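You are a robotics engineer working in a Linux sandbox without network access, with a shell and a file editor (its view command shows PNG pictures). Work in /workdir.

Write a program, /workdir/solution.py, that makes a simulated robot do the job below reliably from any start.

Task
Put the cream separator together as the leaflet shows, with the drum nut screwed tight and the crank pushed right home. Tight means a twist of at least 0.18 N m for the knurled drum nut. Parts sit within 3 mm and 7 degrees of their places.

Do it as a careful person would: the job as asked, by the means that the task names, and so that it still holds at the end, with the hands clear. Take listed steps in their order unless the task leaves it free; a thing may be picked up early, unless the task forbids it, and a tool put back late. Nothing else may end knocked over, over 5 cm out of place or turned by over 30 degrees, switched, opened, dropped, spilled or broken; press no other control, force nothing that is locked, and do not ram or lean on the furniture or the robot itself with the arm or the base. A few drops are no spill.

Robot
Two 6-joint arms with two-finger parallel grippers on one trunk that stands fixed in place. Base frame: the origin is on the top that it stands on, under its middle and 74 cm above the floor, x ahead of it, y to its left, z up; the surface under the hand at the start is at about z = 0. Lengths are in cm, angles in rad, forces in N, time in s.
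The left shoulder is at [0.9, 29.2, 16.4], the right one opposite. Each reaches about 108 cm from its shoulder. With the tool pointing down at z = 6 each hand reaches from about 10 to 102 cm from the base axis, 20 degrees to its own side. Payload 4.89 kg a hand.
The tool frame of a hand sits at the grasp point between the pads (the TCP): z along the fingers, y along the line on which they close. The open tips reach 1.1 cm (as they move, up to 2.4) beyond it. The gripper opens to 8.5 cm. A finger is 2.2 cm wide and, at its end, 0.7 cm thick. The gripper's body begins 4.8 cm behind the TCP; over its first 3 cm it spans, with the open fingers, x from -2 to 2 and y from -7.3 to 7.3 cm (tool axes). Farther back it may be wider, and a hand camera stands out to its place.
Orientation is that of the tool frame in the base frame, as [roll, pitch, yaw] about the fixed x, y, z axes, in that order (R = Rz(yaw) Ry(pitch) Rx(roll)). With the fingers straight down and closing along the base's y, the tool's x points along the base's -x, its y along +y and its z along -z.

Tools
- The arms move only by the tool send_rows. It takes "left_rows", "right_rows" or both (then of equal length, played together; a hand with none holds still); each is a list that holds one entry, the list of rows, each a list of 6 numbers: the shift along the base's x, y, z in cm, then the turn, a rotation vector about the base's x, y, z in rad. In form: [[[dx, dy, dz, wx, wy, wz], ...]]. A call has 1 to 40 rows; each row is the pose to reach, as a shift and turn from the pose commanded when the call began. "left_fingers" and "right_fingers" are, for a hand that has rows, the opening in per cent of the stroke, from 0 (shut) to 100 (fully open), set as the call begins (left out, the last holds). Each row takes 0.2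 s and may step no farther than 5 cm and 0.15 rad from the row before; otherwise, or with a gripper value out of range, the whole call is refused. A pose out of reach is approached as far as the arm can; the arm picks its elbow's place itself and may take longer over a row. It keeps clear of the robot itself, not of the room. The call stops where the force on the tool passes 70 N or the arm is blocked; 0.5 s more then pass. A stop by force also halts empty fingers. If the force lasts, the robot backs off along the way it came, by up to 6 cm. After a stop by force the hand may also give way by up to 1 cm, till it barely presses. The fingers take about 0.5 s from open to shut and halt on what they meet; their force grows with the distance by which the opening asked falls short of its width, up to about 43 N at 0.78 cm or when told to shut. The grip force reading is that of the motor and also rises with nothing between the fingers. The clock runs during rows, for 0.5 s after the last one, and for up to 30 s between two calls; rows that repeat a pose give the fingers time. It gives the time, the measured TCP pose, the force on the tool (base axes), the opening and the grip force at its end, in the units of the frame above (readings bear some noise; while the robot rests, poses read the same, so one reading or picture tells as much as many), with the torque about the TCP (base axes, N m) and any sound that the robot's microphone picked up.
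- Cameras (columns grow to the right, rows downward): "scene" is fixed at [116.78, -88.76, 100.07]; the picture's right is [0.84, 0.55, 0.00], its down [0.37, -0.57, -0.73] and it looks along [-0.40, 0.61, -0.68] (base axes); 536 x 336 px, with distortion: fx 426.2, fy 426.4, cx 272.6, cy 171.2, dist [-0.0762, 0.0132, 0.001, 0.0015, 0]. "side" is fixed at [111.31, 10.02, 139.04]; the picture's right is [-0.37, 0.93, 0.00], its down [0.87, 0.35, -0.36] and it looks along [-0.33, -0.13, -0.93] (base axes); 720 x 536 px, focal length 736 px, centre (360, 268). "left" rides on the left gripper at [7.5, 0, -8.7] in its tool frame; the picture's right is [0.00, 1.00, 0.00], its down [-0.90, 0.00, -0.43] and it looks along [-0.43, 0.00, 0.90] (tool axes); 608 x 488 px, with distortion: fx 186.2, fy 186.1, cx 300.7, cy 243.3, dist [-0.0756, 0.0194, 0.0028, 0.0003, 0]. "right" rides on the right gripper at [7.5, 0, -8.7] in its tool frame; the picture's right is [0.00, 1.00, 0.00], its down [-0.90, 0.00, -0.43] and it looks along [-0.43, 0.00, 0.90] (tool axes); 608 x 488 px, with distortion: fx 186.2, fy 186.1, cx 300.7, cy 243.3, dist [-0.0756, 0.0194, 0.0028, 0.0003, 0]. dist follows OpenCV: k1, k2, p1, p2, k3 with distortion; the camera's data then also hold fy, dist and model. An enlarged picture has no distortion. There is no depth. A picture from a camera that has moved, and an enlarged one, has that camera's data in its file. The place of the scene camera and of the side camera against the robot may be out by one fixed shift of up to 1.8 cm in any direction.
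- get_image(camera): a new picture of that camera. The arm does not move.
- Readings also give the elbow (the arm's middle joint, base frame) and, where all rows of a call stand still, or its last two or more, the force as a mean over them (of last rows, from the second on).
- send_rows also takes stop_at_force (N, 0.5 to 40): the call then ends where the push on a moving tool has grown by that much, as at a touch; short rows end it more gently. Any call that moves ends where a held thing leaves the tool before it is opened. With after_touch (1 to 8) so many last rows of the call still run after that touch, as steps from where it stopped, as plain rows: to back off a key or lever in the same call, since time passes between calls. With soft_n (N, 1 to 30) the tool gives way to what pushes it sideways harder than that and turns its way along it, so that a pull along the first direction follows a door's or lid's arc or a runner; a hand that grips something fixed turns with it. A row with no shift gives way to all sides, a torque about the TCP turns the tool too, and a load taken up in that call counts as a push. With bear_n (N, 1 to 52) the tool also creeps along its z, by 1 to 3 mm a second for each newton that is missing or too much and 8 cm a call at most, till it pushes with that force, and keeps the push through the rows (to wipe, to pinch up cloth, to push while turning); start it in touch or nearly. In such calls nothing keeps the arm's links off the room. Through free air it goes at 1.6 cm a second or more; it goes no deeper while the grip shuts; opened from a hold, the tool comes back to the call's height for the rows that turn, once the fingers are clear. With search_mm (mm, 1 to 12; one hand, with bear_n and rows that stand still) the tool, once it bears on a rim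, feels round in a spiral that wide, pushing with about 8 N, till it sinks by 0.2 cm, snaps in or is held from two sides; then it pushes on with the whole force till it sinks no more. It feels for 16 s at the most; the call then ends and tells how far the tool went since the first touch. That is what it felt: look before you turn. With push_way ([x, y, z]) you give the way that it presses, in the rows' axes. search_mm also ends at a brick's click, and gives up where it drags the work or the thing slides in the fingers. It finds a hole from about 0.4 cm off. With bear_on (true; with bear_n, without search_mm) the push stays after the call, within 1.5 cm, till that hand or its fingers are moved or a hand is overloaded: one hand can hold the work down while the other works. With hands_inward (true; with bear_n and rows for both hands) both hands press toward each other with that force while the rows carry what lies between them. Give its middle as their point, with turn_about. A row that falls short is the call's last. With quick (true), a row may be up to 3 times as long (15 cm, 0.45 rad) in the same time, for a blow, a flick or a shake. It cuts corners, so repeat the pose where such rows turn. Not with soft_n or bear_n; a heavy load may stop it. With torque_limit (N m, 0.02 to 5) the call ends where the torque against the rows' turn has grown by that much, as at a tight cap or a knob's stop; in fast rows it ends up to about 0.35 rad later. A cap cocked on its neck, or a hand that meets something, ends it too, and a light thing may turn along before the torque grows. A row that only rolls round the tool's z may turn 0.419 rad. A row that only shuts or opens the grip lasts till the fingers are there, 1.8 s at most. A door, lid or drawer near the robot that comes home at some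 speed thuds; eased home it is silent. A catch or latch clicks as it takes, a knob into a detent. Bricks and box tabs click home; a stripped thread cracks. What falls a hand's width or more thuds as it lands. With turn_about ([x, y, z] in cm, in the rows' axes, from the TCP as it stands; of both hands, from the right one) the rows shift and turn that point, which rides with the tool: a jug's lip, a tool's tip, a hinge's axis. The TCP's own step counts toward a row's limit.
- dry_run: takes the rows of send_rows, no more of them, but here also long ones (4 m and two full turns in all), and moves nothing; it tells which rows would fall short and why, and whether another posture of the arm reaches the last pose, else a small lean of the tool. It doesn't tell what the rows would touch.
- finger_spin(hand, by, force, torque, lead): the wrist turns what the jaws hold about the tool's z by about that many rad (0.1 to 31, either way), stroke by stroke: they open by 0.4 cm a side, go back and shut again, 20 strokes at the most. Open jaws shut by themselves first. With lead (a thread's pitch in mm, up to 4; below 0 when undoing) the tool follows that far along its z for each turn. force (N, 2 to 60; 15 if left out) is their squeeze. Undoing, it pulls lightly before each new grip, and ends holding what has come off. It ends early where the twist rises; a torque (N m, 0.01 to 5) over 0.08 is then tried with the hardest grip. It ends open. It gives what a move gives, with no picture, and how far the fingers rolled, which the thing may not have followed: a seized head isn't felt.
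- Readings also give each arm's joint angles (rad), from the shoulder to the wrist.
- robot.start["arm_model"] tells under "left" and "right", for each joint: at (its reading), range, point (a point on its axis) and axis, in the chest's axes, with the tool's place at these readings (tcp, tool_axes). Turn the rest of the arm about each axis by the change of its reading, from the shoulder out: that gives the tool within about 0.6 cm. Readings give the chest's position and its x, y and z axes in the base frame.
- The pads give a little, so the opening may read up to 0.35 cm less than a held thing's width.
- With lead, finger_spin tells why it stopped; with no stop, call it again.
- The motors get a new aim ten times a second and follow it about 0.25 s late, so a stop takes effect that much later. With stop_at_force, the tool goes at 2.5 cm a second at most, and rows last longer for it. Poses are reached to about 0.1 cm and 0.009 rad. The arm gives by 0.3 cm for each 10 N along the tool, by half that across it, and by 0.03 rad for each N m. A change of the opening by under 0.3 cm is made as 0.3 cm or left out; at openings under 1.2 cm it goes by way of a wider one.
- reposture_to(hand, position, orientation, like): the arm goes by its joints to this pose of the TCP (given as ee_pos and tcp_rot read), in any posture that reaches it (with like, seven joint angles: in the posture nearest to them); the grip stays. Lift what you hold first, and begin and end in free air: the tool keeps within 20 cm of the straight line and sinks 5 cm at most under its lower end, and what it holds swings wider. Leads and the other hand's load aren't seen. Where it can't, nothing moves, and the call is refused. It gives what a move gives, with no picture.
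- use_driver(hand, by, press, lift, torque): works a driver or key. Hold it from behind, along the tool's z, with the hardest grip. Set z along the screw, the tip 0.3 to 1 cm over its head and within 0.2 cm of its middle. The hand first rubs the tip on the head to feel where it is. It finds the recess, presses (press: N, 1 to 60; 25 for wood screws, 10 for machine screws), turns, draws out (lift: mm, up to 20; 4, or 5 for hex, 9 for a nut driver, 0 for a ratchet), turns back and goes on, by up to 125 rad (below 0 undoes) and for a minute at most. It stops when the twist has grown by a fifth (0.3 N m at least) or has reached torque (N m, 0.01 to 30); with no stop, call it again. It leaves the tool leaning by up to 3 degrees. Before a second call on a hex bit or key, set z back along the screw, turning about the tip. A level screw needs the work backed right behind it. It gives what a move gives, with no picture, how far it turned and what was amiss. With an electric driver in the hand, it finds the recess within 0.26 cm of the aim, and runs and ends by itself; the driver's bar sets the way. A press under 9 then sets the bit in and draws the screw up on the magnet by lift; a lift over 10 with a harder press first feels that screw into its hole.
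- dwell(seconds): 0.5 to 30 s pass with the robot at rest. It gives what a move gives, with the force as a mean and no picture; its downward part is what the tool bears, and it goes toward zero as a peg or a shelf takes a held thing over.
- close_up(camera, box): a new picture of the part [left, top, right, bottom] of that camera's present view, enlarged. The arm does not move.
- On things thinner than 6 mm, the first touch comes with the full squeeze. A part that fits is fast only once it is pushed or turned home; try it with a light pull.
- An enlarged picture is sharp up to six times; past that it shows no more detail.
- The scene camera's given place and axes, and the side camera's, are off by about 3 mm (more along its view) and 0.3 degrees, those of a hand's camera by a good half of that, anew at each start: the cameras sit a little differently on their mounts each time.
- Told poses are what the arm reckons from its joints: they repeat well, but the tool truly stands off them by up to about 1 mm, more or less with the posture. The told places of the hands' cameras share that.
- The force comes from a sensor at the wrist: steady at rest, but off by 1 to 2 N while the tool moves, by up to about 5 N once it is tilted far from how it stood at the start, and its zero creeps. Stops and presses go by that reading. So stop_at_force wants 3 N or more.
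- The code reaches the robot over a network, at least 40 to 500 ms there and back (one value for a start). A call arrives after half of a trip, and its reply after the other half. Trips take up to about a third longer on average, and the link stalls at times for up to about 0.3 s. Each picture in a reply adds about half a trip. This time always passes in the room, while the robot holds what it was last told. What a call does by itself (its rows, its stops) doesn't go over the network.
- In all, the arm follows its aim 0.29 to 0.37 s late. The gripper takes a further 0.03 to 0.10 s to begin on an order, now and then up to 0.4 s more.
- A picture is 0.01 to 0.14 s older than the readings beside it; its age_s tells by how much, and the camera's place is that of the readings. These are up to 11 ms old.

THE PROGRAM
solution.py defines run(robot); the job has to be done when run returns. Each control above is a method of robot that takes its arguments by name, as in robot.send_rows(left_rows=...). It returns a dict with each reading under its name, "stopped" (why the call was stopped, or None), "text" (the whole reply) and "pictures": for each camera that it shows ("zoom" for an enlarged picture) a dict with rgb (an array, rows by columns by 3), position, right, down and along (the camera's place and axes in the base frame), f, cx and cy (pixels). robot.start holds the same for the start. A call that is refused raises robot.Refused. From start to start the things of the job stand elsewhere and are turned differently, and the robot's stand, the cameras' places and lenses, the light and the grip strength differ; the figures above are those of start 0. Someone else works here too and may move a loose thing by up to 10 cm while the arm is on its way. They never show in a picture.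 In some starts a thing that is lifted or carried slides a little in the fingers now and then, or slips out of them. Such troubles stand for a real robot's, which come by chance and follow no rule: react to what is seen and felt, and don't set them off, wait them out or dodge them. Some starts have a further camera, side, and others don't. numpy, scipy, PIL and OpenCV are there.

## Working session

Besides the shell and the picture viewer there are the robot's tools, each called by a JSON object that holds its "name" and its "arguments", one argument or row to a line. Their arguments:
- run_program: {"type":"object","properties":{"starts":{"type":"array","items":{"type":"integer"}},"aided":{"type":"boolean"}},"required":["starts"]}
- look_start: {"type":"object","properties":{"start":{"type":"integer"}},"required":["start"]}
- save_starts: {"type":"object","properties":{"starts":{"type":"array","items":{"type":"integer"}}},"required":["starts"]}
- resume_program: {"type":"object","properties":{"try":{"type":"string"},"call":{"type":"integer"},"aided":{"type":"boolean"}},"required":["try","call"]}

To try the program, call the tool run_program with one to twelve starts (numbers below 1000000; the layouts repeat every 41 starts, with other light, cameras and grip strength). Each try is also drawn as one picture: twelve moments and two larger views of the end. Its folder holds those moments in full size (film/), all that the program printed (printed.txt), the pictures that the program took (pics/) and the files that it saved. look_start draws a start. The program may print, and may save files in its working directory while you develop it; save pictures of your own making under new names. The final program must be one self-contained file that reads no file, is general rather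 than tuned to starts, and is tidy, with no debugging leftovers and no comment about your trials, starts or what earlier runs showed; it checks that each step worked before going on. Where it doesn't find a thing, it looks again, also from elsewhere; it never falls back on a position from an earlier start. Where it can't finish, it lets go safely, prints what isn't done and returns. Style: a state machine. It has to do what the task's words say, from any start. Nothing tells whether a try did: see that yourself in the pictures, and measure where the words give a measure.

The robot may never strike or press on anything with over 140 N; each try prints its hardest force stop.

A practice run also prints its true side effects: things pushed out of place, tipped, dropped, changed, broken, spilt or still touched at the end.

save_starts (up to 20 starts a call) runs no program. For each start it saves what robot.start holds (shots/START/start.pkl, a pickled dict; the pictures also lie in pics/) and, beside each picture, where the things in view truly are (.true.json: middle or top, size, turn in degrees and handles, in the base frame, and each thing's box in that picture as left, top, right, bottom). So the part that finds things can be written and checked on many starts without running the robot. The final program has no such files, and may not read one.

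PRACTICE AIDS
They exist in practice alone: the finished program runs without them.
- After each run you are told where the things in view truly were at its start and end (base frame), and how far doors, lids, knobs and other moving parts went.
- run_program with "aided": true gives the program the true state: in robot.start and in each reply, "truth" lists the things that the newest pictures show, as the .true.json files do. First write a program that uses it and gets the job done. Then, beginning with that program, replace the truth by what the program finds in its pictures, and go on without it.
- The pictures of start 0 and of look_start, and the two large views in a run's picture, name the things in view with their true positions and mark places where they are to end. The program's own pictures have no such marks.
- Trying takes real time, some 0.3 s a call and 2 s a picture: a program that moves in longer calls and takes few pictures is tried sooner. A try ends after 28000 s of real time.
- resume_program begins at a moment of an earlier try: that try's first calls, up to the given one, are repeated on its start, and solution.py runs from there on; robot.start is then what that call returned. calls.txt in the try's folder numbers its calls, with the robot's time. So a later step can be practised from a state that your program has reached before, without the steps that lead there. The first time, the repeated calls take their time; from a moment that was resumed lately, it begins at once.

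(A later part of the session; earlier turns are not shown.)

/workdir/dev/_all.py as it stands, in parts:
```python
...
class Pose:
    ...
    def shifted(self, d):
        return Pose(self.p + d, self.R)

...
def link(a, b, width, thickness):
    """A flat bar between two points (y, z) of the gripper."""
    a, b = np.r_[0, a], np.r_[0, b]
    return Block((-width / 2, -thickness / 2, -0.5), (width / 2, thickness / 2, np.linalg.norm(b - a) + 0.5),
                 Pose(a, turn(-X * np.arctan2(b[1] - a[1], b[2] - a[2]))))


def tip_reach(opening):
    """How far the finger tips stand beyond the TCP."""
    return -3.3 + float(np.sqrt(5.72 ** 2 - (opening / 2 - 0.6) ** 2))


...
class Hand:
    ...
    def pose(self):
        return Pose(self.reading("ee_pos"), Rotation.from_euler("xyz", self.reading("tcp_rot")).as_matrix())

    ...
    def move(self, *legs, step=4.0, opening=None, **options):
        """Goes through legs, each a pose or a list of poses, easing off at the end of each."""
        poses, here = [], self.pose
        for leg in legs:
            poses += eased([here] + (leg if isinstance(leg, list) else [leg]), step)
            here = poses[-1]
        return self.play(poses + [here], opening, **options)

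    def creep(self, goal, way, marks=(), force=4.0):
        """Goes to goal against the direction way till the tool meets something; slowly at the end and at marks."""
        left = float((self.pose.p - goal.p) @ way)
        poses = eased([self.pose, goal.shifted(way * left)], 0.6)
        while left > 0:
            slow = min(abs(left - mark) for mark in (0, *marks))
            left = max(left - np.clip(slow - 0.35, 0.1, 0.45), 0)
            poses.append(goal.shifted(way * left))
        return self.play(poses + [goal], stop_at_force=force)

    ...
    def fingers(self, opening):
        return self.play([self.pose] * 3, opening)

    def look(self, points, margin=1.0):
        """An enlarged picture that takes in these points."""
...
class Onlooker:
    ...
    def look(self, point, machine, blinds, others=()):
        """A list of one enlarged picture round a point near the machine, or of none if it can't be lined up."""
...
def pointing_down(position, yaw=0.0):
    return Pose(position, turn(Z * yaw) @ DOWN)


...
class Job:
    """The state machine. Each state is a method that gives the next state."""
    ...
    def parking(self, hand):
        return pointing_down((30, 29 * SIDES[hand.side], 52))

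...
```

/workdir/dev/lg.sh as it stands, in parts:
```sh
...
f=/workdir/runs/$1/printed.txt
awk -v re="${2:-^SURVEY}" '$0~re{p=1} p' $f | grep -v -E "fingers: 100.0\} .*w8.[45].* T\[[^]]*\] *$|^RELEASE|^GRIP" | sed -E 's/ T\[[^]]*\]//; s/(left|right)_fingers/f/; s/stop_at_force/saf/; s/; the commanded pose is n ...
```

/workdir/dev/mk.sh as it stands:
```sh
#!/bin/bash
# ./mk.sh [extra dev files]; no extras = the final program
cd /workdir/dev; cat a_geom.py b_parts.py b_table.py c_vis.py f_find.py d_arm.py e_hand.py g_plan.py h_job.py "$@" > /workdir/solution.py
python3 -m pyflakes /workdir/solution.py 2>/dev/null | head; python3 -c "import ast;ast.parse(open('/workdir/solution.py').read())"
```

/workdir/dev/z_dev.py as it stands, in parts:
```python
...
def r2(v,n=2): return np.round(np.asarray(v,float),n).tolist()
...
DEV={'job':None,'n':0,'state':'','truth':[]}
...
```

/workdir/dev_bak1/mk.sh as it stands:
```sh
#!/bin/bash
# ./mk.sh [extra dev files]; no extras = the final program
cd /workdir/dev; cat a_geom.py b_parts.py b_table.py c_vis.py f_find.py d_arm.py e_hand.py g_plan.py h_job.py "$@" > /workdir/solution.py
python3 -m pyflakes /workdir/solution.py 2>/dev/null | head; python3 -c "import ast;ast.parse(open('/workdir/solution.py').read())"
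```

```bash
cd /workdir/dev; cat > t_slide.py <<'E'
import re,sys,glob
for f in sorted(sum([glob.glob('/workdir/runs/%s*/printed.txt'%a) for a in sys.argv[1:]],[])):
    L=open(f).read().split('\n'); out=[]
    for i,l in enumerate(L):
        if l.startswith('AIM '):
            name=' '.join(l.split()[1:-3])
            for m in L[i+1:i+6]:
                r=re.match(r'\s+fit %s s(\S+) n\d+ d\[(.*?)\] -> .* t(\S+)'%name,m)
                if r:
                    d=[float(v) for v in r.group(2).split(',')]; out.append('%s %.2f/%.2f'%(name[:6],(d[0]**2+d[1]**2)**.5,d[2])); break
        if 'left the tool' in l: out.append('LOST')
    print(f.split('/')[3],'; '.join(out))
E
python3 t_slide.py 024 025 026 027 028 029 030; sed -n '235,345p' ../runs/030_start0/printed.txt | grep -v -E "fit machine|^RELEASE|onlook|plan |fit cone disc s0.[012]" | sed -E 's/ T\[[^]]*\]//; s/(left|right)_fingers/f/; s/stop_at_force/saf/; s/; the commanded pose is now.*//; s/, /,/g; s/^ +/ /' | cut -c1-200
```

```text
024_start0 drum b 0.05/-0.00; seal 0.14/-0.01; distri 0.07/-0.04; cone d 0.04/0.03; cone d 0.02/0.00; cone d 0.04/0.00; cone d 0.07/-0.02; cone d 0.02/-0.00; LOST; cone d 0.13/0.04; cone d 0.03/0.01; cone d 0.06/0.02; cone d 0.05/-0.03; cone d 0.01/-0.01; cone d 0.04/0.00; cone d 0.08/-0.00; cone d 0.02/-0.00; cone d 0.02/-0.02; cone d 0.21/-0.04; cone d 0.03/0.03; cone d 0.06/-0.03; cone d 0.13/0.00; cone d 0.05/0.03; cone d 0.01/-0.03; cone d 0.10/-0.02; cone d 0.02/0.01; cone d 0.01/0.02; cone d 0.11/-0.02; cone d 0.00/0.00; cone d 0.02/0.02
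025_start0 LOST; LOST
026_start0 
026_start3 
027_start0 steel  0.24/-0.03; steel  0.01/-0.01; LOST; LOST
028_start0 steel  0.25/-0.01; cream  0.10/0.07; float  0.04/0.00; float 0.05/-0.02; tank 0.07/0.01; stoppe 0.41/-0.32
028_start12 steel  0.09/0.03; cream  0.16/0.02; float  0.02/-0.03; float 0.11/0.08; tank 0.04/0.03; stoppe 0.10/-0.06
029_start12 
029_start31 
030_start0 drum b 0.22/-0.35; seal 0.15/0.09; distri 0.08/-0.01; LOST; LOST; cone d 0.09/0.03; cone d 0.08/0.05; LOST; cone d 0.07/0.03; cone d 0.10/0.11; cone d 0.13/0.04
030_start28 drum b 0.05/-0.41; LOST; seal 0.04/-0.03; distri 0.08/0.10; cone d 0.17/0.03; LOST; cone d 0.06/0.02; cone d 0.01/0.03; cone d 0.04/0.03; cone d 0.07/0.01; cone d 0.06/0.01; brass  0.07/0.06; hood 0.16/0.01; drum n 0.10/-0.11; LOST
030_start3 drum b 0.01/0.04; seal 0.09/-0.45; distri 0.07/0.06; cone d 0.12/0.02; cone d 0.11/0.03; cone d 0.11/-0.01; cone d 0.03/0.02; cone d 0.13/0.01; cone d 0.13/0.06; cone d 0.16/0.05; brass  0.15/0.03; hood 0.09/0.04; drum n 0.17/0.12; steel  0.10/-0.04; cream  0.25/0.04; float  0.07/0.06; float 0.03/0.15; tank 0.01/0.20; stoppe 0.83/0.13
030_start34 drum b 0.17/-0.03; LOST; LOST; seal 0.07/-0.32; distri 0.05/-0.04; cone d 0.05/-0.08; cone d 0.13/-0.01; cone d 0.09/0.00; cone d 0.06/-0.00; cone d 0.12/0.01; cone d 0.12/-0.02; cone d 0.11/0.15; brass  0.05/0.03; hood 0.17/0.02; drum n 0.16/0.06; steel  0.27/0.00; cream  0.20/0.03; float  0.13/0.05; float 0.13/0.06; tank 0.01/0.04; stoppe 0.14/0.04; crank 0.49/0.15
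APPROACH cone disc right t=368 c162
 c163  {f: 42.35} -> [64.53,-21.83,9.08] w3.64 F[-0.2,0.4,0.6]  
 fit cone disc s0.70 n288 d[0.03,-0.04,0.04] -> [64.6,-21.83,1.71] y0 t0.1 err [-0.0,-0.03,0.01] t0 #84
 fit cone disc s0.70 n289 d[-0.01,-0.0,0.0] -> [64.6,-21.83,1.7] y0 t0.0 err [-0.0,-0.03,0.01] t0 #85
GRIP cone disc right t=376 c164
 c165  {f: 42.35} -> [64.54,-21.8,6.62] w3.64 F[-0.4,-0.1,0.4]  
 c166  {saf: 4.0} -> [64.67,-21.87,5.0] w3.64 F[-0.1,0.0,0.7]  
 c167  {f: 25.88} -> [64.68,-21.84,5.22] w2.55 F[-0.8,-0.4,4.9]  
CARRY cone disc right t=385 c168
AIM cone disc right t=390 c169
 fit cone disc s0.64 n325 d[-0.08,-0.03,0.03] -> [50.29,10.16,16.83] y26 t0.2 err [-0.02,-0.04,0.03] t0 #87
INSERT cone disc right t=390 c172
 c173  {saf: 4.0} -> [50.57,10.25,11.63] w2.55 F[-0.1,-0.3,0.9] load [50.38,10.17,8.15] y26 t0.3 
 c174  {f: 42.35} -> [50.57,10.25,11.63] w3.60 F[0.0,-0.0,0.5] load [50.38,10.17,8.15] y26 t0.3 
CHECK cone disc right t=402 c175
 fit cone disc s0.64 n317 d[0.05,-0.01,-0.0] -> [50.43,10.17,8.1] y-86 t0.3 err [0.02,-0.03,0.01] t0 #88
CHOOSE cone disc right t=402 c177
APPROACH cone disc right t=402 c177
 c178  {f: 42.35} -> [56.17,-30.16,9.02] w3.60 F[-0.2,0.3,0.3]  
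 fit cone disc s0.71 n283 d[0.0,-0.04,0.02] -> [56.2,-30.24,1.68] y0 t0.1 err [0.0,-0.04,-0.01] t0 #91
 fit cone disc s0.71 n287 d[-0.0,-0.0,-0.0] -> [56.19,-30.24,1.7] y0 t0.0 err [-0.01,-0.04,0.0] t0 #92
GRIP cone disc right t=407 c179
 c180  {f: 42.35} -> [56.19,-30.27,6.67] w3.60 F[-0.4,0.0,0.5]  
 c181  {saf: 4.0} -> [56.2,-30.27,4.95] w3.60 F[0.0,-0.1,0.3]  
 c182  {f: 25.88} -> [56.23,-30.25,5.21] w2.55 F[-0.9,-0.0,5.6]  
CARRY cone disc right t=415 c183
AIM cone disc right t=420 c184
 fit cone disc s0.63 n323 d[-0.07,-0.04,0.05] -> [50.2,10.16,16.81] y48 t0.3 err [-0.1,-0.05,0.02] t0 #94
INSERT cone disc right t=420 c187
 c188  {saf: 4.0} -> [50.6,10.26,12.11] w2.55 F[0.0,-0.3,1.2] load [50.49,10.18,8.64] y48 t0.3 
 c189  {f: 42.35} -> [50.6,10.26,12.11] w3.60 F[0.2,-0.2,0.6] load [50.49,10.18,8.64] y48 t0.3 
CHECK cone disc right t=432 c190
 fit cone disc s0.55 n310 d[0.07,-0.0,0.0] -> [50.46,10.17,8.62] y-86 t0.4 err [-0.04,-0.03,0.02] t0 #95
CHOOSE cone disc right t=432 c192
APPROACH cone disc right t=432 c192
 c193  {f: 42.35} -> [64.58,-30.14,9.06] w3.60 F[-0.1,0.0,0.4]  
 fit cone disc s0.69 n286 d[0.0,-0.06,-0.01] -> [64.57,-30.24,1.71] y0 t0.2 err [-0.03,-0.04,0.01] t0 #98
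 fit cone disc s0.69 n286 d[-0.0,-0.0,0.0] -> [64.57,-30.24,1.7] y0 t0.0 err [-0.03,-0.04,0.01] t0 #99
GRIP cone disc right t=438 c194
 c195  {f: 42.35} -> [64.56,-30.22,6.58] w3.60 F[0.2,-0.3,0.5]  
 c196  {saf: 4.0} -> [64.58,-30.22,5.02] w3.60 F[0.0,-0.1,0.4]  
 c197  {f: 25.88} -> [64.58,-30.22,5.19] w2.55 F[0.2,0.7,4.6]  
 c198  {} -> [64.52,-30.2,7.53] w2.13 F[-0.1,-0.2,0.1] load [64.49,-30.23,4.04] y0 t0.3 stopped in row 6 (right hand): the held thing left the tool
cone disc: it has left the fingers
INSPECT cone disc right t=449 c199
 c200  {f: 100.0} -> [50.38,10.2,21.95] w8.50 F[0.1,-0.5,0.3]  
 c202  {f: 100.0} -> [50.4,10.18,21.95] w8.50 F[0.0,-0.4,0.4]  
 c204  {f: 100.0} -> [50.45,10.13,21.91] w8.50 F[0.1,-0.1,0.1]  
 c205  {f: 100.0} -> [50.44,10.14,21.9] w8.50 F[0.0,-0.5,0.0]  
 fit cone disc s0.56 n312 d[0.08,0.01,-0.53] -> [50.47,10.18,8.59] y-86 t0.1 err [-0.03,-0.02,-0.0] t0 #100
 fit cone disc s0.55 n307 d[0.08,0.01,-0.83] -> [50.47,10.18,8.59] y-86 t0.1 err [-0.03,-0.02,-0.01] t0 #103
 fit cone disc s0.55 n313 d[0.08,0.01,-1.42] -> [50.47,10.18,8.59] y-86 t0.1 err [-0.03,-0.02,-0.0] t0 #104
cone disc: it doesn't sit in its place
CHOOSE cone disc right t=465 c207
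APPROACH cone disc right t=465 c207
 c208  {f: 42.35} -> [60.82,-42.59,8.17] w3.64 F[-0.3,-0.2,0.2]  
 fit cone disc s0.66 n267 d[-0.02,-0.01,0.08] -> [60.8,-42.43,0.79] y-0 t0.1 err [-0.0,-0.03,-0.01] t0 #115
 fit cone disc s0.66 n267 d[-0.0,0.0,0.0] -> [60.79,-42.42,0.8] y-0 t0.0 err [-0.01,-0.02,0.01] t0 #116
GRIP cone disc right t=472 c209
 c210  {f: 42.35} -> [60.81,-42.44,5.65] w3.64 F[0.3,-0.2,0.4]  
 c211  {saf: 4.0} -> [60.82,-42.36,4.13] w3.64 F[-0.2,-0.2,0.6]  
 c212  {f: 25.88} -> [60.82,-42.39,4.33] w2.55 F[-1.2,-0.1,4.4]  
CARRY cone disc right t=481 c213
AIM cone disc right t=488 c214
 fit cone disc s0.60 n325 d[-0.07,-0.02,0.03] -> [50.27,10.09,16.85] y49 t0.2 err [-0.03,-0.11,0.05] t0 #118
INSERT cone disc right t=488 c217
 c218  {saf: 4.0} -> [50.53,10.3,12.6] w2.55 F[-0.4,-0.4,1.1] load [50.46,10.24,9.1] y49 t0.2 
 c219  {f: 42.35} -> [50.53,10.3,12.59] w3.60 F[-0.1,-0.2,0.6] load [50.46,10.24,9.09] y49 t0.2 
CHECK cone disc right t=499 c220
 fit cone disc s0.51 n311 d[0.03,0.06,-0.0] -> [50.45,10.22,9.14] y-87 t0.4 err [-0.05,-0.08,0.04] t0 #119
```

```bash
cd /workdir/dev; cat > fl.sh <<'E'
#!/bin/bash
# filter for logs on stdin
grep -v -E "^RELEASE|fit machine s[0-9.]+ n[0-9]+ d\[0.0, 0.0, 0.0\]" | sed -E 's/ T\[[^]]*\]//; s/(left|right)_fingers/f/; s/stop_at_force/saf/; s/; the commanded pose is now.*//; s/, /,/g; s/^ +/ /; s/hardest press of base.*//' | cut -c1-${W:-190}
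E
chmod +x fl.sh; for r in 28 34; do echo == $r; grep -B7 -A1 "left the tool" ../runs/030_start$r/printed.txt | ./fl.sh; done; grep -B7 -A3 "left the tool" ../runs/025_start0/printed.txt ../runs/027_start0/printed.txt -h | ./fl.sh
```

```text
== 28
 plan right cost 5.43 lean 45 [36.96,-29.57,5.03] j [-0.4,0.1,2.3,1.7,1.2,-2.7] cpu 1.7
GRIP seal right t=253 c111
 c112  {f: 15.29} -> [34.74,-31.04,7.87] w1.27 F[-0.6,-0.1,-2.2]  
 c113  {f: 15.29} -> [36.97,-29.5,6.45] w1.27 F[0.1,0.3,-1.2]  
 c114  {saf: 4.0} -> [36.93,-29.56,5.01] w1.27 F[-0.2,0.4,-1.2]  
 c115  {f: 0.0} -> [36.93,-29.56,5.01] w0.48 F[-0.1,0.2,-1.3]  
CARRY seal right t=271 c116
 c117  {} -> [44.71,-20.17,11.95] w0.00 F[0.2,-0.2,-1.7] load [42.03,-21.37,9.43] y55 t1.8 stopped in row 6 (right hand): the held thing left the tool
seal: it has left the fingers
--
 fit cone disc s0.76 n282 d[-0.01,0.0,0.02] -> [51.19,-21.76,1.72] y0 t0.0 err [-0.01,0.04,0.02] t0 #59
 plan right cost 0.28 lean 0 [51.19,-21.76,5.04] j [0.1,0.3,2.1,2.4,1.6,0.9] cpu 0.4
GRIP cone disc right t=402 c185
 c186  {f: 42.35} -> [51.21,-21.74,6.57] w3.60 F[-0.1,-0.6,0.5]  
 c187  {saf: 4.0} -> [51.17,-21.79,5.1] w3.60 F[0.1,-0.4,0.2]  
 c188  {f: 25.88} -> [51.19,-21.77,5.23] w2.60 F[-0.5,-0.3,2.7]  
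CARRY cone disc right t=411 c189
 c190  {} -> [42.54,6.96,20.32] w2.20 F[0.2,0.2,1.0] load [42.54,6.95,16.81] y42 t0.3 stopped in row 19 (right hand): the held thing left the tool
cone disc: it has left the fingers
--
 fit steel spout s0.44 n1011 d[0.07,0.02,-0.05] -> [58.93,39.94,0.97] y-90 t0.2  #122
 plan left cost 0.28 lean 0 [58.94,39.92,7.41] j [-0.2,0.3,2.0,2.3,1.6,2.7] cpu 0.7
GRIP steel spout left t=838 c333
 c334  {f: 100.0} -> [58.91,39.94,8.88] w8.53 F[-0.1,-0.6,-0.6]  
 c335  {saf: 4.0} -> [58.98,39.92,7.43] w8.53 F[0.9,-0.4,-0.5]  
 c336  {f: 0.0} -> [58.97,39.91,7.47] w7.99 F[0.9,-0.7,0.5]  
CARRY steel spout left t=847 c337
 c338  {} -> [42.57,6.88,23.37] w3.96 F[0.9,-0.6,0.1] load [42.58,6.92,16.87] y170 t0.0 stopped in row 22 (left hand): the held thing left the tool
steel spout: it has left the fingers
== 34
 fit seal s0.79 n181 d[-0.25,0.17,-0.09] -> [44.41,-24.85,1.71] y60 t13.7 err [-0.16,0.19,0.0] t14 #13
 fit seal s0.71 n351 d[0.05,-0.08,0.05] -> [44.46,-24.93,1.76] y60 t13.9 err [-0.11,0.11,0.06] t14 #14
 plan right cost 4.90 lean 45 [42.86,-27.33,4.98] j [-0.3,0.3,2.1,1.7,1.1,-2.7] cpu 1.3
GRIP seal right t=250 c101
 c102  {f: 15.29} -> [42.82,-27.36,6.38] w1.27 F[-1.8,0.4,1.7]  
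 c103  {saf: 4.0} -> [42.83,-27.36,4.97] w1.27 F[-1.7,0.3,1.3]  
 c104  {f: 0.0} -> [42.87,-27.36,4.97] w0.43 F[-0.4,1.0,1.3]  
 c105  {} -> [42.87,-27.34,7.04] w0.00 F[-1.3,0.9,0.9] load [44.51,-24.85,4.5] y-127 t0.1 stopped in row 4 (right hand): the held thing left the tool
seal: it has left the fingers
--
 fit seal s0.80 n189 d[-0.28,0.2,-0.0] -> [44.42,-24.87,1.67] y-1 t12.6 err [-0.15,0.16,-0.04] t13 #41
 fit seal s0.68 n387 d[0.04,-0.09,0.05] -> [44.46,-24.96,1.72] y-1 t12.4 err [-0.11,0.07,0.02] t13 #42
 plan right cost 6.91 lean 45 [43.26,-27.61,4.87] j [-0.2,0.3,2.1,1.7,1.2,-2.7] cpu 1.5
GRIP seal right t=417 c166
 c167  {f: 15.29} -> [43.89,-27.92,7.99] w1.27 F[-1.3,-0.9,1.5]  
 c168  {f: 15.29} -> [43.29,-27.59,6.29] w1.27 F[-1.5,-0.1,1.2]  
 c169  {saf: 4.0} -> [43.26,-27.64,4.9] w1.27 F[-1.5,0.1,1.4]  
 c170  {f: 0.0} -> [43.26,-27.64,4.9] w0.00 F[-1.5,0.2,1.6]  stopped in row 3 (right hand): the held thing left the tool
 c171  {f: 15.29} -> [43.26,-27.64,4.89] w1.27 F[-1.2,0.4,1.4]  
 c19  {f: 84.71} -> [39.3,-30.24,3.27] w7.21 F[-0.1,-0.0,0.0]  
 open [39.3,-30.24,3.27] w 7.21 0.0 F [-0.1,-0.0,0.0] [([39.4,-30.4,1.9],0)]
 c21  {f: 84.71} -> [39.29,-30.24,3.27] w7.21 F[-0.0,-0.0,-0.0]  
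 c22  {f: 68.24} -> [39.29,-30.25,3.27] w6.09 F[-0.2,-0.8,0.0]  
grip 5.80 [39.29,-30.25,3.27] w 6.09 6.5 F [-0.2,-0.8,0.0] [([39.4,-30.2,2.0],5)]
 up 0.3 None [39.37,-30.18,3.47] w 6.09 7.5 F [-2.8,-2.2,-1.4] [([39.4,-30.1,2.2],7)]
 up 0.6 None [39.5,-30.19,3.96] w 5.98 4.4 F [-0.2,0.2,-0.5] [([39.5,-30.2,2.5],12)]
 c28  {} -> [39.34,-30.16,4.74] w5.81 F[-0.1,-0.1,-0.1]  stopped in row 4 (right hand): the held thing left the tool
 up 1.5 stopped in row 4 (right hand): the held thing left the tool
 up 5.0 None [39.36,-30.17,8.25] w 5.81 0.1 F [0.0,-0.2,-0.4] [([39.6,-30.2,1.9],0)]
 back None [39.44,-30.26,5.32] w 5.81 0.0 F [0.2,0.1,-0.2] [([39.6,-30.2,1.9],0)]
 c34  {saf: 4.0} -> [39.38,-30.17,3.87] w5.81 F[0.0,0.1,0.4]  
--
 c59  {bear_n: 8.0,search_mm: 3.0} -> [50.34,10.09,12.37] w8.01 F[-0.2,-0.4,7.6] load [50.6,10.26,5.89] y110 t0.3 the left tool went since the first touch: [0.02,-0.13,0.0] | stopped in row 
 c60  {saf: 6.0} -> [50.36,10.12,12.35] w8.01 F[0.3,0.5,0.6] load [50.63,10.27,5.87] y109 t0.1 
steel spout: it doesn't go on
AIM steel spout left t=155 c61
 fit steel spout s0.61 n482 d[0.01,0.01,-0.01] -> [50.58,10.26,16.39] y109 t0.3  #4
 fit stand s0.41 n523 d[0.01,0.01,-0.03] -> [50.51,10.3,-0.05] y-86 t0.0 err [0.17,0.16,-0.0] t0 #5
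INSERT steel spout left t=155 c63
 c64  {saf: 4.0} -> [50.45,9.88,17.11] w1.33 F[1.7,-5.2,4.6] load [50.74,9.86,10.62] y109 t1.3 stopped in row 15 (left hand): the held thing left the tool
steel spout: it has left the fingers
 c65  {} -> [50.33,10.11,19.66] w0.00 F[0.4,-0.3,-0.1]  stopped in row 4 (left hand): the held thing left the tool
INSPECT steel spout left t=162 c65
 c66  {f: 100.0} -> [50.53,10.26,26.2] w8.50 F[0.5,-0.4,-0.4]  
 c68  {f: 100.0} -> [50.51,10.32,26.1] w8.50 F[-0.1,-0.6,0.4]  
```

```bash
cd /workdir/runs; ls -la --time-style=full-iso 030_start3 | head -8; ls -la --time-style=full-iso ../solution.py; ls 030_start3/pics | wc -l; for r in 012 013 014 015 025; do echo == $r; grep -v "^ *c[0-9]" ${r}_start0/printed.txt | cut -c1-150 | head -24; done
```

```text
total 7712
drwxr-xr-x  4 agent agent   12288 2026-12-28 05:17:42.029494263 +0000 .
drwxr-xr-x 48 agent agent    4096 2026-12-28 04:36:18.877375552 +0000 ..
-rw-r--r--  1 agent agent   10208 1970-01-01 00:00:00.000000000 +0000 calls.txt
drwxr-xr-x  2 agent agent    4096 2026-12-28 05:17:41.985494261 +0000 film
-rw-r--r--  1 agent agent 1758973 1970-01-01 00:00:00.000000000 +0000 film.png
-rw-r--r--  1 agent agent    4603 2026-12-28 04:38:58.546214194 +0000 found.pkl
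-rw-r--r--  1 agent agent   25740 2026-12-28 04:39:22.038191049 +0000 o000_approach_drum_bottom.jpg
-rw-r--r-- 1 agent agent 104178 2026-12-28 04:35:42.605373818 +0000 ../solution.py
356
== 012
right calib [-0.05, 0.05, -0.0] [0.28, -0.01, -0.01] stand [50.37, 10.17, -0.0] yaw -86.3 tilt 0.0 [[-0.03, -0.08, -0.12], [0.01, -0.0, 0.01], [-0.03,
drum bottom seen [29.4, -34.72, -0.01] yaw 0.0 tilt 0.0 0.63 ([29.4, -34.7, 4.9], 5.0, 0, [0.0, 9.8])
grip t 56.5 [29.42, -34.7, 9.29] F [0.1, 0.03, 0.27] T [-0.04, -0.01, 0.02] w 1.19 42.3
drum bottom held d [0.05, 0.04, 0.0] tilt 0.7 0.59 ([50.4, 10.2, 16.8], 4.0, 0, [11.9, 21.8]) est [50.39, 10.21, 11.92]
drum bottom held d [-0.02, -0.01, -0.01] tilt 0.2 0.54 ([50.4, 10.2, 12.5], 4.0, 0, [7.5, 17.4]) est [50.41, 10.18, 7.52]
down t 69.5 [50.43, 10.25, 15.05] F [0.1, 0.2, 0.4] T [-0.01, -0.04, 0.01] w 1.19 42.8
[50.40304333 10.18795156  5.74629702]
([50.4, 10.3, 10.7], 4.0, 0, [5.8, 15.6])
STATE [50.37083194745746, 10.168749945089713, -0.0006295735658692443] -1.5058702645739475 [-0.04834249097396466, 0.05060902489822651, -0.0010369119466
turn t 71.3 [50.39, 10.22, 15.04] F [-0.6, -0.1, 0.8] T [0.02, 0.0, 0.01] w 1.15 42.8
     > stopped in row 5 (right hand): the torque grew by the amount asked; the commanded pose is now the measured one
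[50.34, 10.13, 5.74] yaw 5.5 tilt 0.1
([50.4, 10.2, 10.7], 7.0, 0, [5.8, 15.6])
seat t 72.9 [50.4, 10.22, 15.04] F [-0.3, 0.0, 0.7] T [0.02, -0.01, 0.01] w 1.15 42.9
[50.37, 10.14, 5.74] yaw 5.5 tilt 0.2
([50.4, 10.2, 10.7], 7.0, 0, [5.8, 15.6]) ([50.5, 7.9, 5.2], -86.0, 0, [0.0, 10.3])
== 013
palm t 85.5 [50.41, 10.15, 10.78] F [-0.4, -0.7, 0.9] T [0.06, -0.01, 0.0] w 5.0 0.0
press t 87.9 [50.52, 10.23, 10.78] F [-3.43, -4.24, 21.42] T [0.25, -0.13, -0.02] w 5.0 0.1
([50.4, 10.2, 10.7], 7.0, 1, [5.8, 15.6])
drum seal seen [39.39, -30.22, 1.69] yaw 0.0 tilt 0.0 0.72 ([39.4, -30.2, 1.9], 90.0, 0, [1.7, 2.1])
grip t 100.6 [39.39, -30.23, 3.42] F [-0.27, -0.15, 0.25] T [0.05, -0.06, 0.01] w 6.09 42.5
lift t 102.0 [39.31, -30.22, 6.08] F [-0.2, -0.2, 0.0] T [0.03, -0.03, 0.0] w 0.0 34.2
     > stopped in row 4 (right hand): the held thing left the tool; the commanded pose is now the measured one
up t 102.0 [39.31, -30.22, 6.08] F [-0.2, -0.2, 0.0] T [0.03, -0.03, 0.0] w 0.0 34.2
     > stopped in row 4 (right hand): the held thing left the tool; the commanded pose is now the measured one
([39.5, -29.9, 1.8], 92.0, 16, [0.6, 3.1])
down t 109.3 [50.38, 10.19, 17.97] F [-0.6, -0.7, 3.1] T [0.04, -0.03, 0.01] w 0.0 34.7
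[50.38, 10.2, 16.24] yaw -0.0 tilt 0.1
([39.5, -29.9, 1.8], 92.0, 16, [0.6, 3.1])
open t 111.7 [50.38, 10.19, 17.96] F [0.02, -0.39, 0.26] T [0.04, 0.01, 0.02] w 7.03 0.1
([39.5, -29.9, 1.8], 92.0, 16, [0.6, 3.1])
([39.5, -29.9, 1.8], 92.0, 16, [0.6, 3.1])
== 014
-- 1.75 0
grip tip 1.73 w 6.09 43.1 Fz 0.39 ([39.4, -30.2, 1.9], 90.0, 0, [1.7, 2.1]) None
0 tip 1.84 w 6.09 42.8 Fz 0.3 ([39.4, -30.2, 2.0], 90.0, 0, [1.8, 2.2]) None
1 tip 1.71 w 4.41 39.3 Fz 2.1 ([40.3, -26.7, 1.7], 166.0, 15, [0.8, 2.7]) None
up tip 3.22 w 4.41 41.5 Fz -7.6 ([40.3, -26.7, 3.2], 166.0, 16, [2.0, 4.4]) None
down tip 2.09 w 0.73 42.4 Fz 11.4 ([39.4, -27.6, 2.2], -177.0, 8, [1.5, 2.8]) None
open tip 3.11 w 7.28 0.0 Fz 0.02 ([39.5, -27.7, 1.8], -176.0, 16, [0.7, 2.9]) None
== 015
grip [39.44, -30.18, 3.59] tip 1.72 w 6.09 42.6 F [-0.09, 0.07, 0.29] ([39.4, -30.2, 1.9], 90.0, 0, [1.7, 2.1]) None
side [39.86, -30.2, 3.6] tip 1.73 w 6.09 43.0 F [-0.2, -0.2, 0.2] ([39.8, -30.2, 1.9], 90.0, 0, [1.7, 2.1]) None
side [39.85, -30.2, 3.6] tip 1.73 w 6.09 43.0 F [-0.1, -0.4, 0.2] ([39.8, -30.2, 1.9], 90.0, 0, [1.7, 2.1]) None
0 [39.84, -30.21, 3.7] tip 1.83 w 6.09 43.1 F [-0.2, 0.0, 0.0] ([39.8, -30.2, 2.0], 90.0, 0, [1.8, 2.2]) None
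1 [39.9, -30.14, 3.8] tip 1.93 w 6.09 43.1 F [-1.5, -0.5, -0.6] ([39.9, -30.1, 2.1], 90.0, 0, [1.9, 2.3]) None
2 [39.89, -30.19, 3.89] tip 1.70 w 4.41 42.1 F [-0.1, 1.7, 0.2] ([39.7, -29.3, 1.8], 89.0, 16, [0.6, 3.0]) None
== 025
[ 39.4 -30.2   1.9]
grip 5.95 [39.41, -30.12, 3.2] w 6.09 1.1 F [-0.1, -0.0, 0.2] [([39.4, -30.1, 2.0], 1)]
  up 0.3 None [39.39, -30.25, 3.63] w 6.09 0.5 F [0.0, 0.1, 0.1] [([39.4, -30.2, 2.1], 1)]
  up 0.6 None [39.38, -30.25, 3.8] w 6.09 0.8 F [-0.1, 0.0, -0.5] [([39.4, -30.2, 2.1], 2)]
  up 1.5 None [39.4, -30.14, 4.77] w 5.98 0.1 F [0.0, 0.1, -0.3] [([39.4, -30.2, 1.9], 0)]
  up 5.0 None [39.4, -30.17, 8.28] w 5.98 0.1 F [0.0, 0.0, -0.4] [([39.4, -30.2, 1.9], 0)]
  back None [39.48, -30.23, 5.29] w 5.98 0.1 F [0.0, 0.2, 0.2] [([39.4, -30.2, 1.9], 0)]
  down [39.3, -30.24, 3.27] w 5.98 0.1 F [-0.3, -0.1, 0.1] [([39.4, -30.5, 2.0], 16)]
  open [39.3, -30.24, 3.27] w 7.21 0.0 F [-0.1, -0.0, 0.0] [([39.4, -30.4, 1.9], 0)]
grip 5.80 [39.29, -30.25, 3.27] w 6.09 6.5 F [-0.2, -0.8, 0.0] [([39.4, -30.2, 2.0], 5)]
  up 0.3 None [39.37, -30.18, 3.47] w 6.09 7.5 F [-2.8, -2.2, -1.4] [([39.4, -30.1, 2.2], 7)]
  up 0.6 None [39.5, -30.19, 3.96] w 5.98 4.4 F [-0.2, 0.2, -0.5] [([39.5, -30.2, 2.5], 12)]
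  up 1.5 stopped in row 4 (right hand): the held thing left the tool; the commanded pose is now the measured one [39.34, -30.16, 4.74] w 5.81 0.0 F [-
  up 5.0 None [39.36, -30.17, 8.25] w 5.81 0.1 F [0.0, -0.2, -0.4] [([39.6, -30.2, 1.9], 0)]
  back None [39.44, -30.26, 5.32] w 5.81 0.0 F [0.2, 0.1, -0.2] [([39.6, -30.2, 1.9], 0)]
  down [39.38, -30.17, 3.87] w 5.81 0.0 F [0.0, 0.1, 0.4] [([39.7, -30.3, 1.9], 16)]
  open [39.38, -30.17, 3.88] w 7.21 0.1 F [-0.1, -0.1, 0.4] [([39.7, -30.3, 1.9], 16)]
grip 5.60 [39.38, -30.17, 3.88] w 5.6 0.1 F [-0.1, -0.0, 0.4] [([39.7, -30.4, 1.8], 16)]
  up 0.3 None [39.38, -30.16, 3.57] w 5.6 0.2 F [-0.1, 0.0, 0.8] [([39.7, -30.4, 1.8], 16)]
  up 0.6 None [39.43, -30.23, 3.89] w 5.6 0.0 F [-0.4, -0.1, 0.0] [([39.8, -30.4, 1.8], 16)]
  up 1.5 None [39.43, -30.26, 4.73] w 5.6 0.0 F [-0.3, -0.1, -0.1] [([39.8, -30.4, 1.8], 16)]
  up 5.0 None [39.34, -30.19, 8.29] w 5.6 0.0 F [0.2, -0.3, -0.3] [([39.8, -30.4, 1.8], 16)]
  back None [39.46, -30.16, 5.33] w 5.6 0.0 F [0.5, 0.2, 0.1] [([39.8, -30.4, 1.8], 16)]
  down [39.41, -30.18, 3.24] w 5.6 0.1 F [-0.2, -0.2, 1.2] [([39.5, -30.4, 2.0], 19)]
```

```bash
cd /workdir/dev; cat x_lib.py e17.py; for r in 0 3 28 34; do ls -la --time-style=full-iso ../runs/030_start$r/o*.jpg | awk '{print substr($7,1,8), $9}' | sed 's/.*runs.//; ' >/dev/null; ls -la --time-style=full-iso ../runs/030_start$r/o*.jpg | awk 'NR==1||NR%40==0{printf "%s ", substr($7,1,8)} END{print substr($7,1,8)}'; done; ls ../runs/030_start3/pics | head -5; ls ../runs/030_start3/pics | sed 's/.*_//' | sort | uniq -c; grep -o "cpu [0-9.]*" ../runs/030_start3/printed.txt | awk '{s+=$2} END{print s}'
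```

```text
# ---- experiment helpers
import pickle, time
def Rz(a): return turn(Z*a)
def tool_at(p,yaw=0.0): return Pose(p,Rz(yaw)@DOWN)
def r2(v): return np.round(np.asarray(v,float),2).tolist()
def ps(P): return '%s yaw %.1f tilt %.1f'%(r2(P.p),np.degrees(P.yaw),np.degrees(P.tilt))
def show(h,tag=''):
    r=h.link.last
    print(tag,'t',r['clock'],r2(h.pose.p),'F',r2(h.force),'T',r2(h.reading('torque')),'w',h.opening,r[h.side+'_finger_force'])
    for l in r['text'].split('\n'):
        if not l.startswith(('clock','left_','right_','chest')) and 'joints allow' not in l and 'changed by as much as was asked' not in l: print('     >',l[:400])
def truth(link,name,near=None):
    T=[t for t in link.last.get('truth',[]) if t['name']==name]
    if near is not None: T.sort(key=lambda t:np.hypot(t['centre'][0]-near[0],t['centre'][1]-near[1]))
    return T[0] if T else None
def tr(link,name,near=None):
    t=truth(link,name,near); return t and (t['centre'],t['yaw'],t['tilt'],t['foot_top_z'])
NP=[0]
def draw(view,items,tag=''):
    im=view.rgb[:,:,::-1].copy()
    for shape,pose in items:
        pts,_=seen_edges(shape,pose,view,[o for o in items if o[0] is not shape])
        for u,v in view.project(pose(pts)):
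            if abs(u)<5000 and abs(v)<5000: cv2.circle(im,(int(u*16),int(v*16)),14,(0,255,0),-1,cv2.LINE_AA,4)
    NP[0]+=1; cv2.imwrite('o%03d_%s.jpg'%(NP[0],tag.replace(' ','_')),im)
def look_at(h,shape,pose,margin=1.0): return h.look(pose(shape.points[::7]),margin)
def view_pose(h,P,dist,yaw,tilt):
    R=Rz(yaw)@turn(-Y*(tilt-0.449))@DOWN
    return Pose(np.array(P,float)-R@h.mount.axis*dist-R@h.mount.p,R)
def calib(h,stand,yaws=(-2.0,0,2.0),zs=(15,27)):
    vs=[]
    for i,z in enumerate(zs):
        for yaw in (yaws if i%2==0 else yaws[::-1]):
            h.move(tool_at([*stand.p[:2],z],yaw),opening=8.5); vs.append(look_at(h,STAND,stand,0.5))
    stand,c=calibrate(STAND,stand,vs); h.correction=h.correction@c
    print(h.side,'calib',r2(c.p),r2(np.degrees(rotvec_of(c.R))),'stand',ps(stand),[r2(fit_shape(STAND,stand,[v],[.3,.3,.3,0,0,.02]).pose.p-stand.p) for v in vs])
    return stand
class Shim:
    def __init__(s,robot,start): s.r=robot; s.start=start; s.Refused=robot.Refused
    def __getattr__(s,k): return getattr(s.r,k)
def resumed(robot,n):
    link=Link(Shim(robot,pickle.load(open('/workdir/shots/%d/start.pkl'%n,'rb')))); R,L=Hand(link,'right'),Hand(link,'left')
    link.call('dwell',seconds=0.5); return link,R,L
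def pick(h,shape,pose,name,w,tip,clear=1.5,yaw=0,free=(.4,.4,.03,0,0,0),up=4,close=0,hi=24,quiet=False):
    top=pose(shape.points)[:,2].max()
    g=lambda z:tool_at([*pose.p[:2],z+tip_reach(w)],yaw)
    h.move(tool_at([*h.pose.p[:2],max(h.pose.p[2],hi)],h.pose.yaw-np.pi),g(hi-2),g(top+2),opening=min(w+clear,8.5))
    v=look_at(h,shape,pose); f=fit_shape(shape,pose,[v],free,blurs=(.4,.2,.1,.05,.025)); print(name,'seen',ps(f.pose),'%.2f'%f.support,tr(h.link,name,pose.p)); pose=f.pose
    draw(v,[(shape,pose)],name+' pick')
    h.move(g(top+.7)); s=h.feel(g(pose.p[2]+tip),step=.5); 
    if s: show(h,'touch')
    h.fingers(close); show(h,'grip'); h.hold=h.pose.inv()@pose
    if h.move(h.pose.shifted(Z*up),step=1.5): show(h,'lift')
    return pose
def inhand(h,shape,name,free=(.2,.2,.1,.05,.05,.05)):
    P=h.pose@h.hold; v=look_at(h,shape,P,.7); f=fit_shape(shape,P,[v],free)
    draw(v,[(shape,f.pose)],name+' held'); d=f.pose.p-P.p
    print(name,'held d',r2(d),'tilt %.1f'%np.degrees(f.pose.tilt),'%.2f'%f.support,tr(h.link,name,P.p),'est',r2(f.pose.p)); h.hold=h.pose.inv()@f.pose
def put_at(h,P): return P@h.hold.inv()
def level_over(h,xy,z,yaw=None):
    P=h.pose@h.hold; R=swing(P.axis,Z)@P.R
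    if yaw is not None: R=Rz(wrap(yaw-(h.pose.yaw-np.pi)))@R
    return put_at(h,Pose([xy[0],xy[1],z],R))
def carry(h,S,z,yaw=None):
    G=level_over(h,S,z,yaw)
    if h.move(Pose([*h.pose.p[:2],max(G.p[2],h.pose.p[2])],h.pose.R),G,step=3): show(h,'carry')
def settle(h,G,n=2):
    for k in range(n):
        if np.linalg.norm(h.pose.p-G.p)<0.025: break
        h.play([G]*2)
def res0(robot):
    link,R,L=resumed(robot,0)
    R.correction=Pose([-0.048,0.05,0],turn([0.00482,-0.00025,-0.00012])); return link,R,L,np.array([50.38,10.19,0])

def tr(name):
    T=[t for t in DEV['truth'] if t['name']==name]
    return [(t['centre'],t['tilt']) for t in T]
def run(robot):
    J=Job(robot); DEV['job']=J; R,L=J.hands; DEV['truth']=robot.start['truth']
    C=np.array(tr('drum seal')[0][0]); print(C)
    J.hand=L; L.move(J.parking(L)); J.hand=h=R
    def st(tag):
        h.look([h.pose(Z*1.8)],4); print(tag,r2(h.pose.p),'w',h.opening,J.link.last['right_finger_force'],'F',r2(h.force,1),tr('drum seal'))
    G0=pointing_down([C[0],C[1],C[2]-0.5+tip_reach(6.1)])
    h.move(G0.shifted(Z*15),G0.shifted(Z*2),opening=7.2); h.creep(G0,Z)
    for ask in (5.95,5.8,5.6,5.3):
        h.fingers(7.2); h.fingers(ask); st('grip %.2f'%ask)
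        for dz in (.3,.6,1.5,5):
            s=h.move(G0.shifted(Z*dz),step=1); st('  up %.1f %s'%(dz,s))
        s=h.move(G0.shifted([10,10,15]),G0.shifted(Z*2),step=3); st('  back %s'%s)
        h.creep(G0,Z); st('  down')
        h.fingers(7.2); st('  open')
04:39:20 04:43:17 04:44:44 04:48:01 04:57:45
04:39:22 04:43:37 04:48:06 05:04:24 05:07:02 05:16:29
04:39:25 04:43:56 04:48:35 05:04:04 05:04:55
04:39:12 04:44:20 04:49:35 04:54:14 05:11:08 05:15:30 05:16:32
000_left.json
000_left.png
000_right.json
000_right.png
000_scene.json
      1 left.json
      1 left.png
      1 right.json
      1 right.png
      1 scene.json
      1 scene.png
      1 side.json
      1 side.png
    174 zoom.json
    174 zoom.png
65.9
```

```bash
cd /workdir/dev; cat > e20.py <<'E'

import sys
def run(robot):
    sys.stdout=open('log.txt','w')
    J=Job(robot); DEV['job']=J; R,L=J.hands; DEV['truth']=T0=robot.start['truth']
    def tr(name,near):
        T=sorted([t for t in DEV['truth'] if t['name']==name],key=lambda t:np.linalg.norm(np.array(t['centre'])-near))
        return (T[0]['centre'],T[0]['tilt']) if T else None
    C=np.array(tr('drum seal',0)[0]); ask={35.9:5.85,44.4:5.6,39.4:5.85,34.4:5.7}.get(C[0],0); print(C,ask)
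    discs=[np.array(t['centre']) for t in T0 if t['name']=='cone disc' and abs(t['centre'][2]-2.5)<.05]
    J.hand=L; L.move(J.parking(L)); J.hand=h=R
    def st(tag,name):
        h.look([h.pose(Z*1.8)],4); t=tr(name,h.pose.p); print(tag,r2(h.pose.p),'w',h.opening,J.link.last['right_finger_force'],'F',r2(h.force,1),t,t and r2(t[0]-h.pose.p,1),flush=True); return t
    G0=pointing_down([C[0],C[1],1.0+tip_reach(6.1)])
    h.move(G0.shifted(Z*15),G0.shifted(Z*2),opening=7.2); h.creep(G0,Z); st('at','drum seal')
    h.fingers(ask); st('grip %.2f'%ask,'drum seal')
    for dz in (.2,.4,.6,1.5,5):
        s=h.move(G0.shifted(Z*dz),step=1); st('  up %.1f %s'%(dz,s),'drum seal')
    s=h.move(G0.shifted([10,10,15]),G0.shifted(Z*2),step=3); st('  back %s'%s,'drum seal')
    h.creep(G0,Z); h.fingers(7.2); st('  open','drum seal'); h.move(G0.shifted(Z*12))
    for k in range(10):
        C=discs[k%len(discs)]; G0=pointing_down([C[0],C[1],0.9+tip_reach(5.2)],0.78)
        h.move(G0.shifted(Z*8),G0.shifted(Z*2),opening=6.2); h.creep(G0,Z); h.fingers((4.8,4.5,0,4.9,4.7)[k%5])
        if k<5: st('disc grip','cone disc')
        s=h.move(G0.shifted(Z*2.5),step=1); s=s or h.move(G0.shifted([0,0,8]),G0.shifted([0,20,15]),step=3); st('  out %s'%s,'cone disc')
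        s=h.move(G0.shifted([0,0,8]),G0.shifted(Z*3),step=3); t=st('  back %s'%s,'cone disc')
        h.creep(G0,Z); h.fingers(6.2); h.move(G0.shifted(Z*8))
    sys.stdout.flush()
E
./mk.sh z_dev.py e20.py
```

```text
(no output)
```

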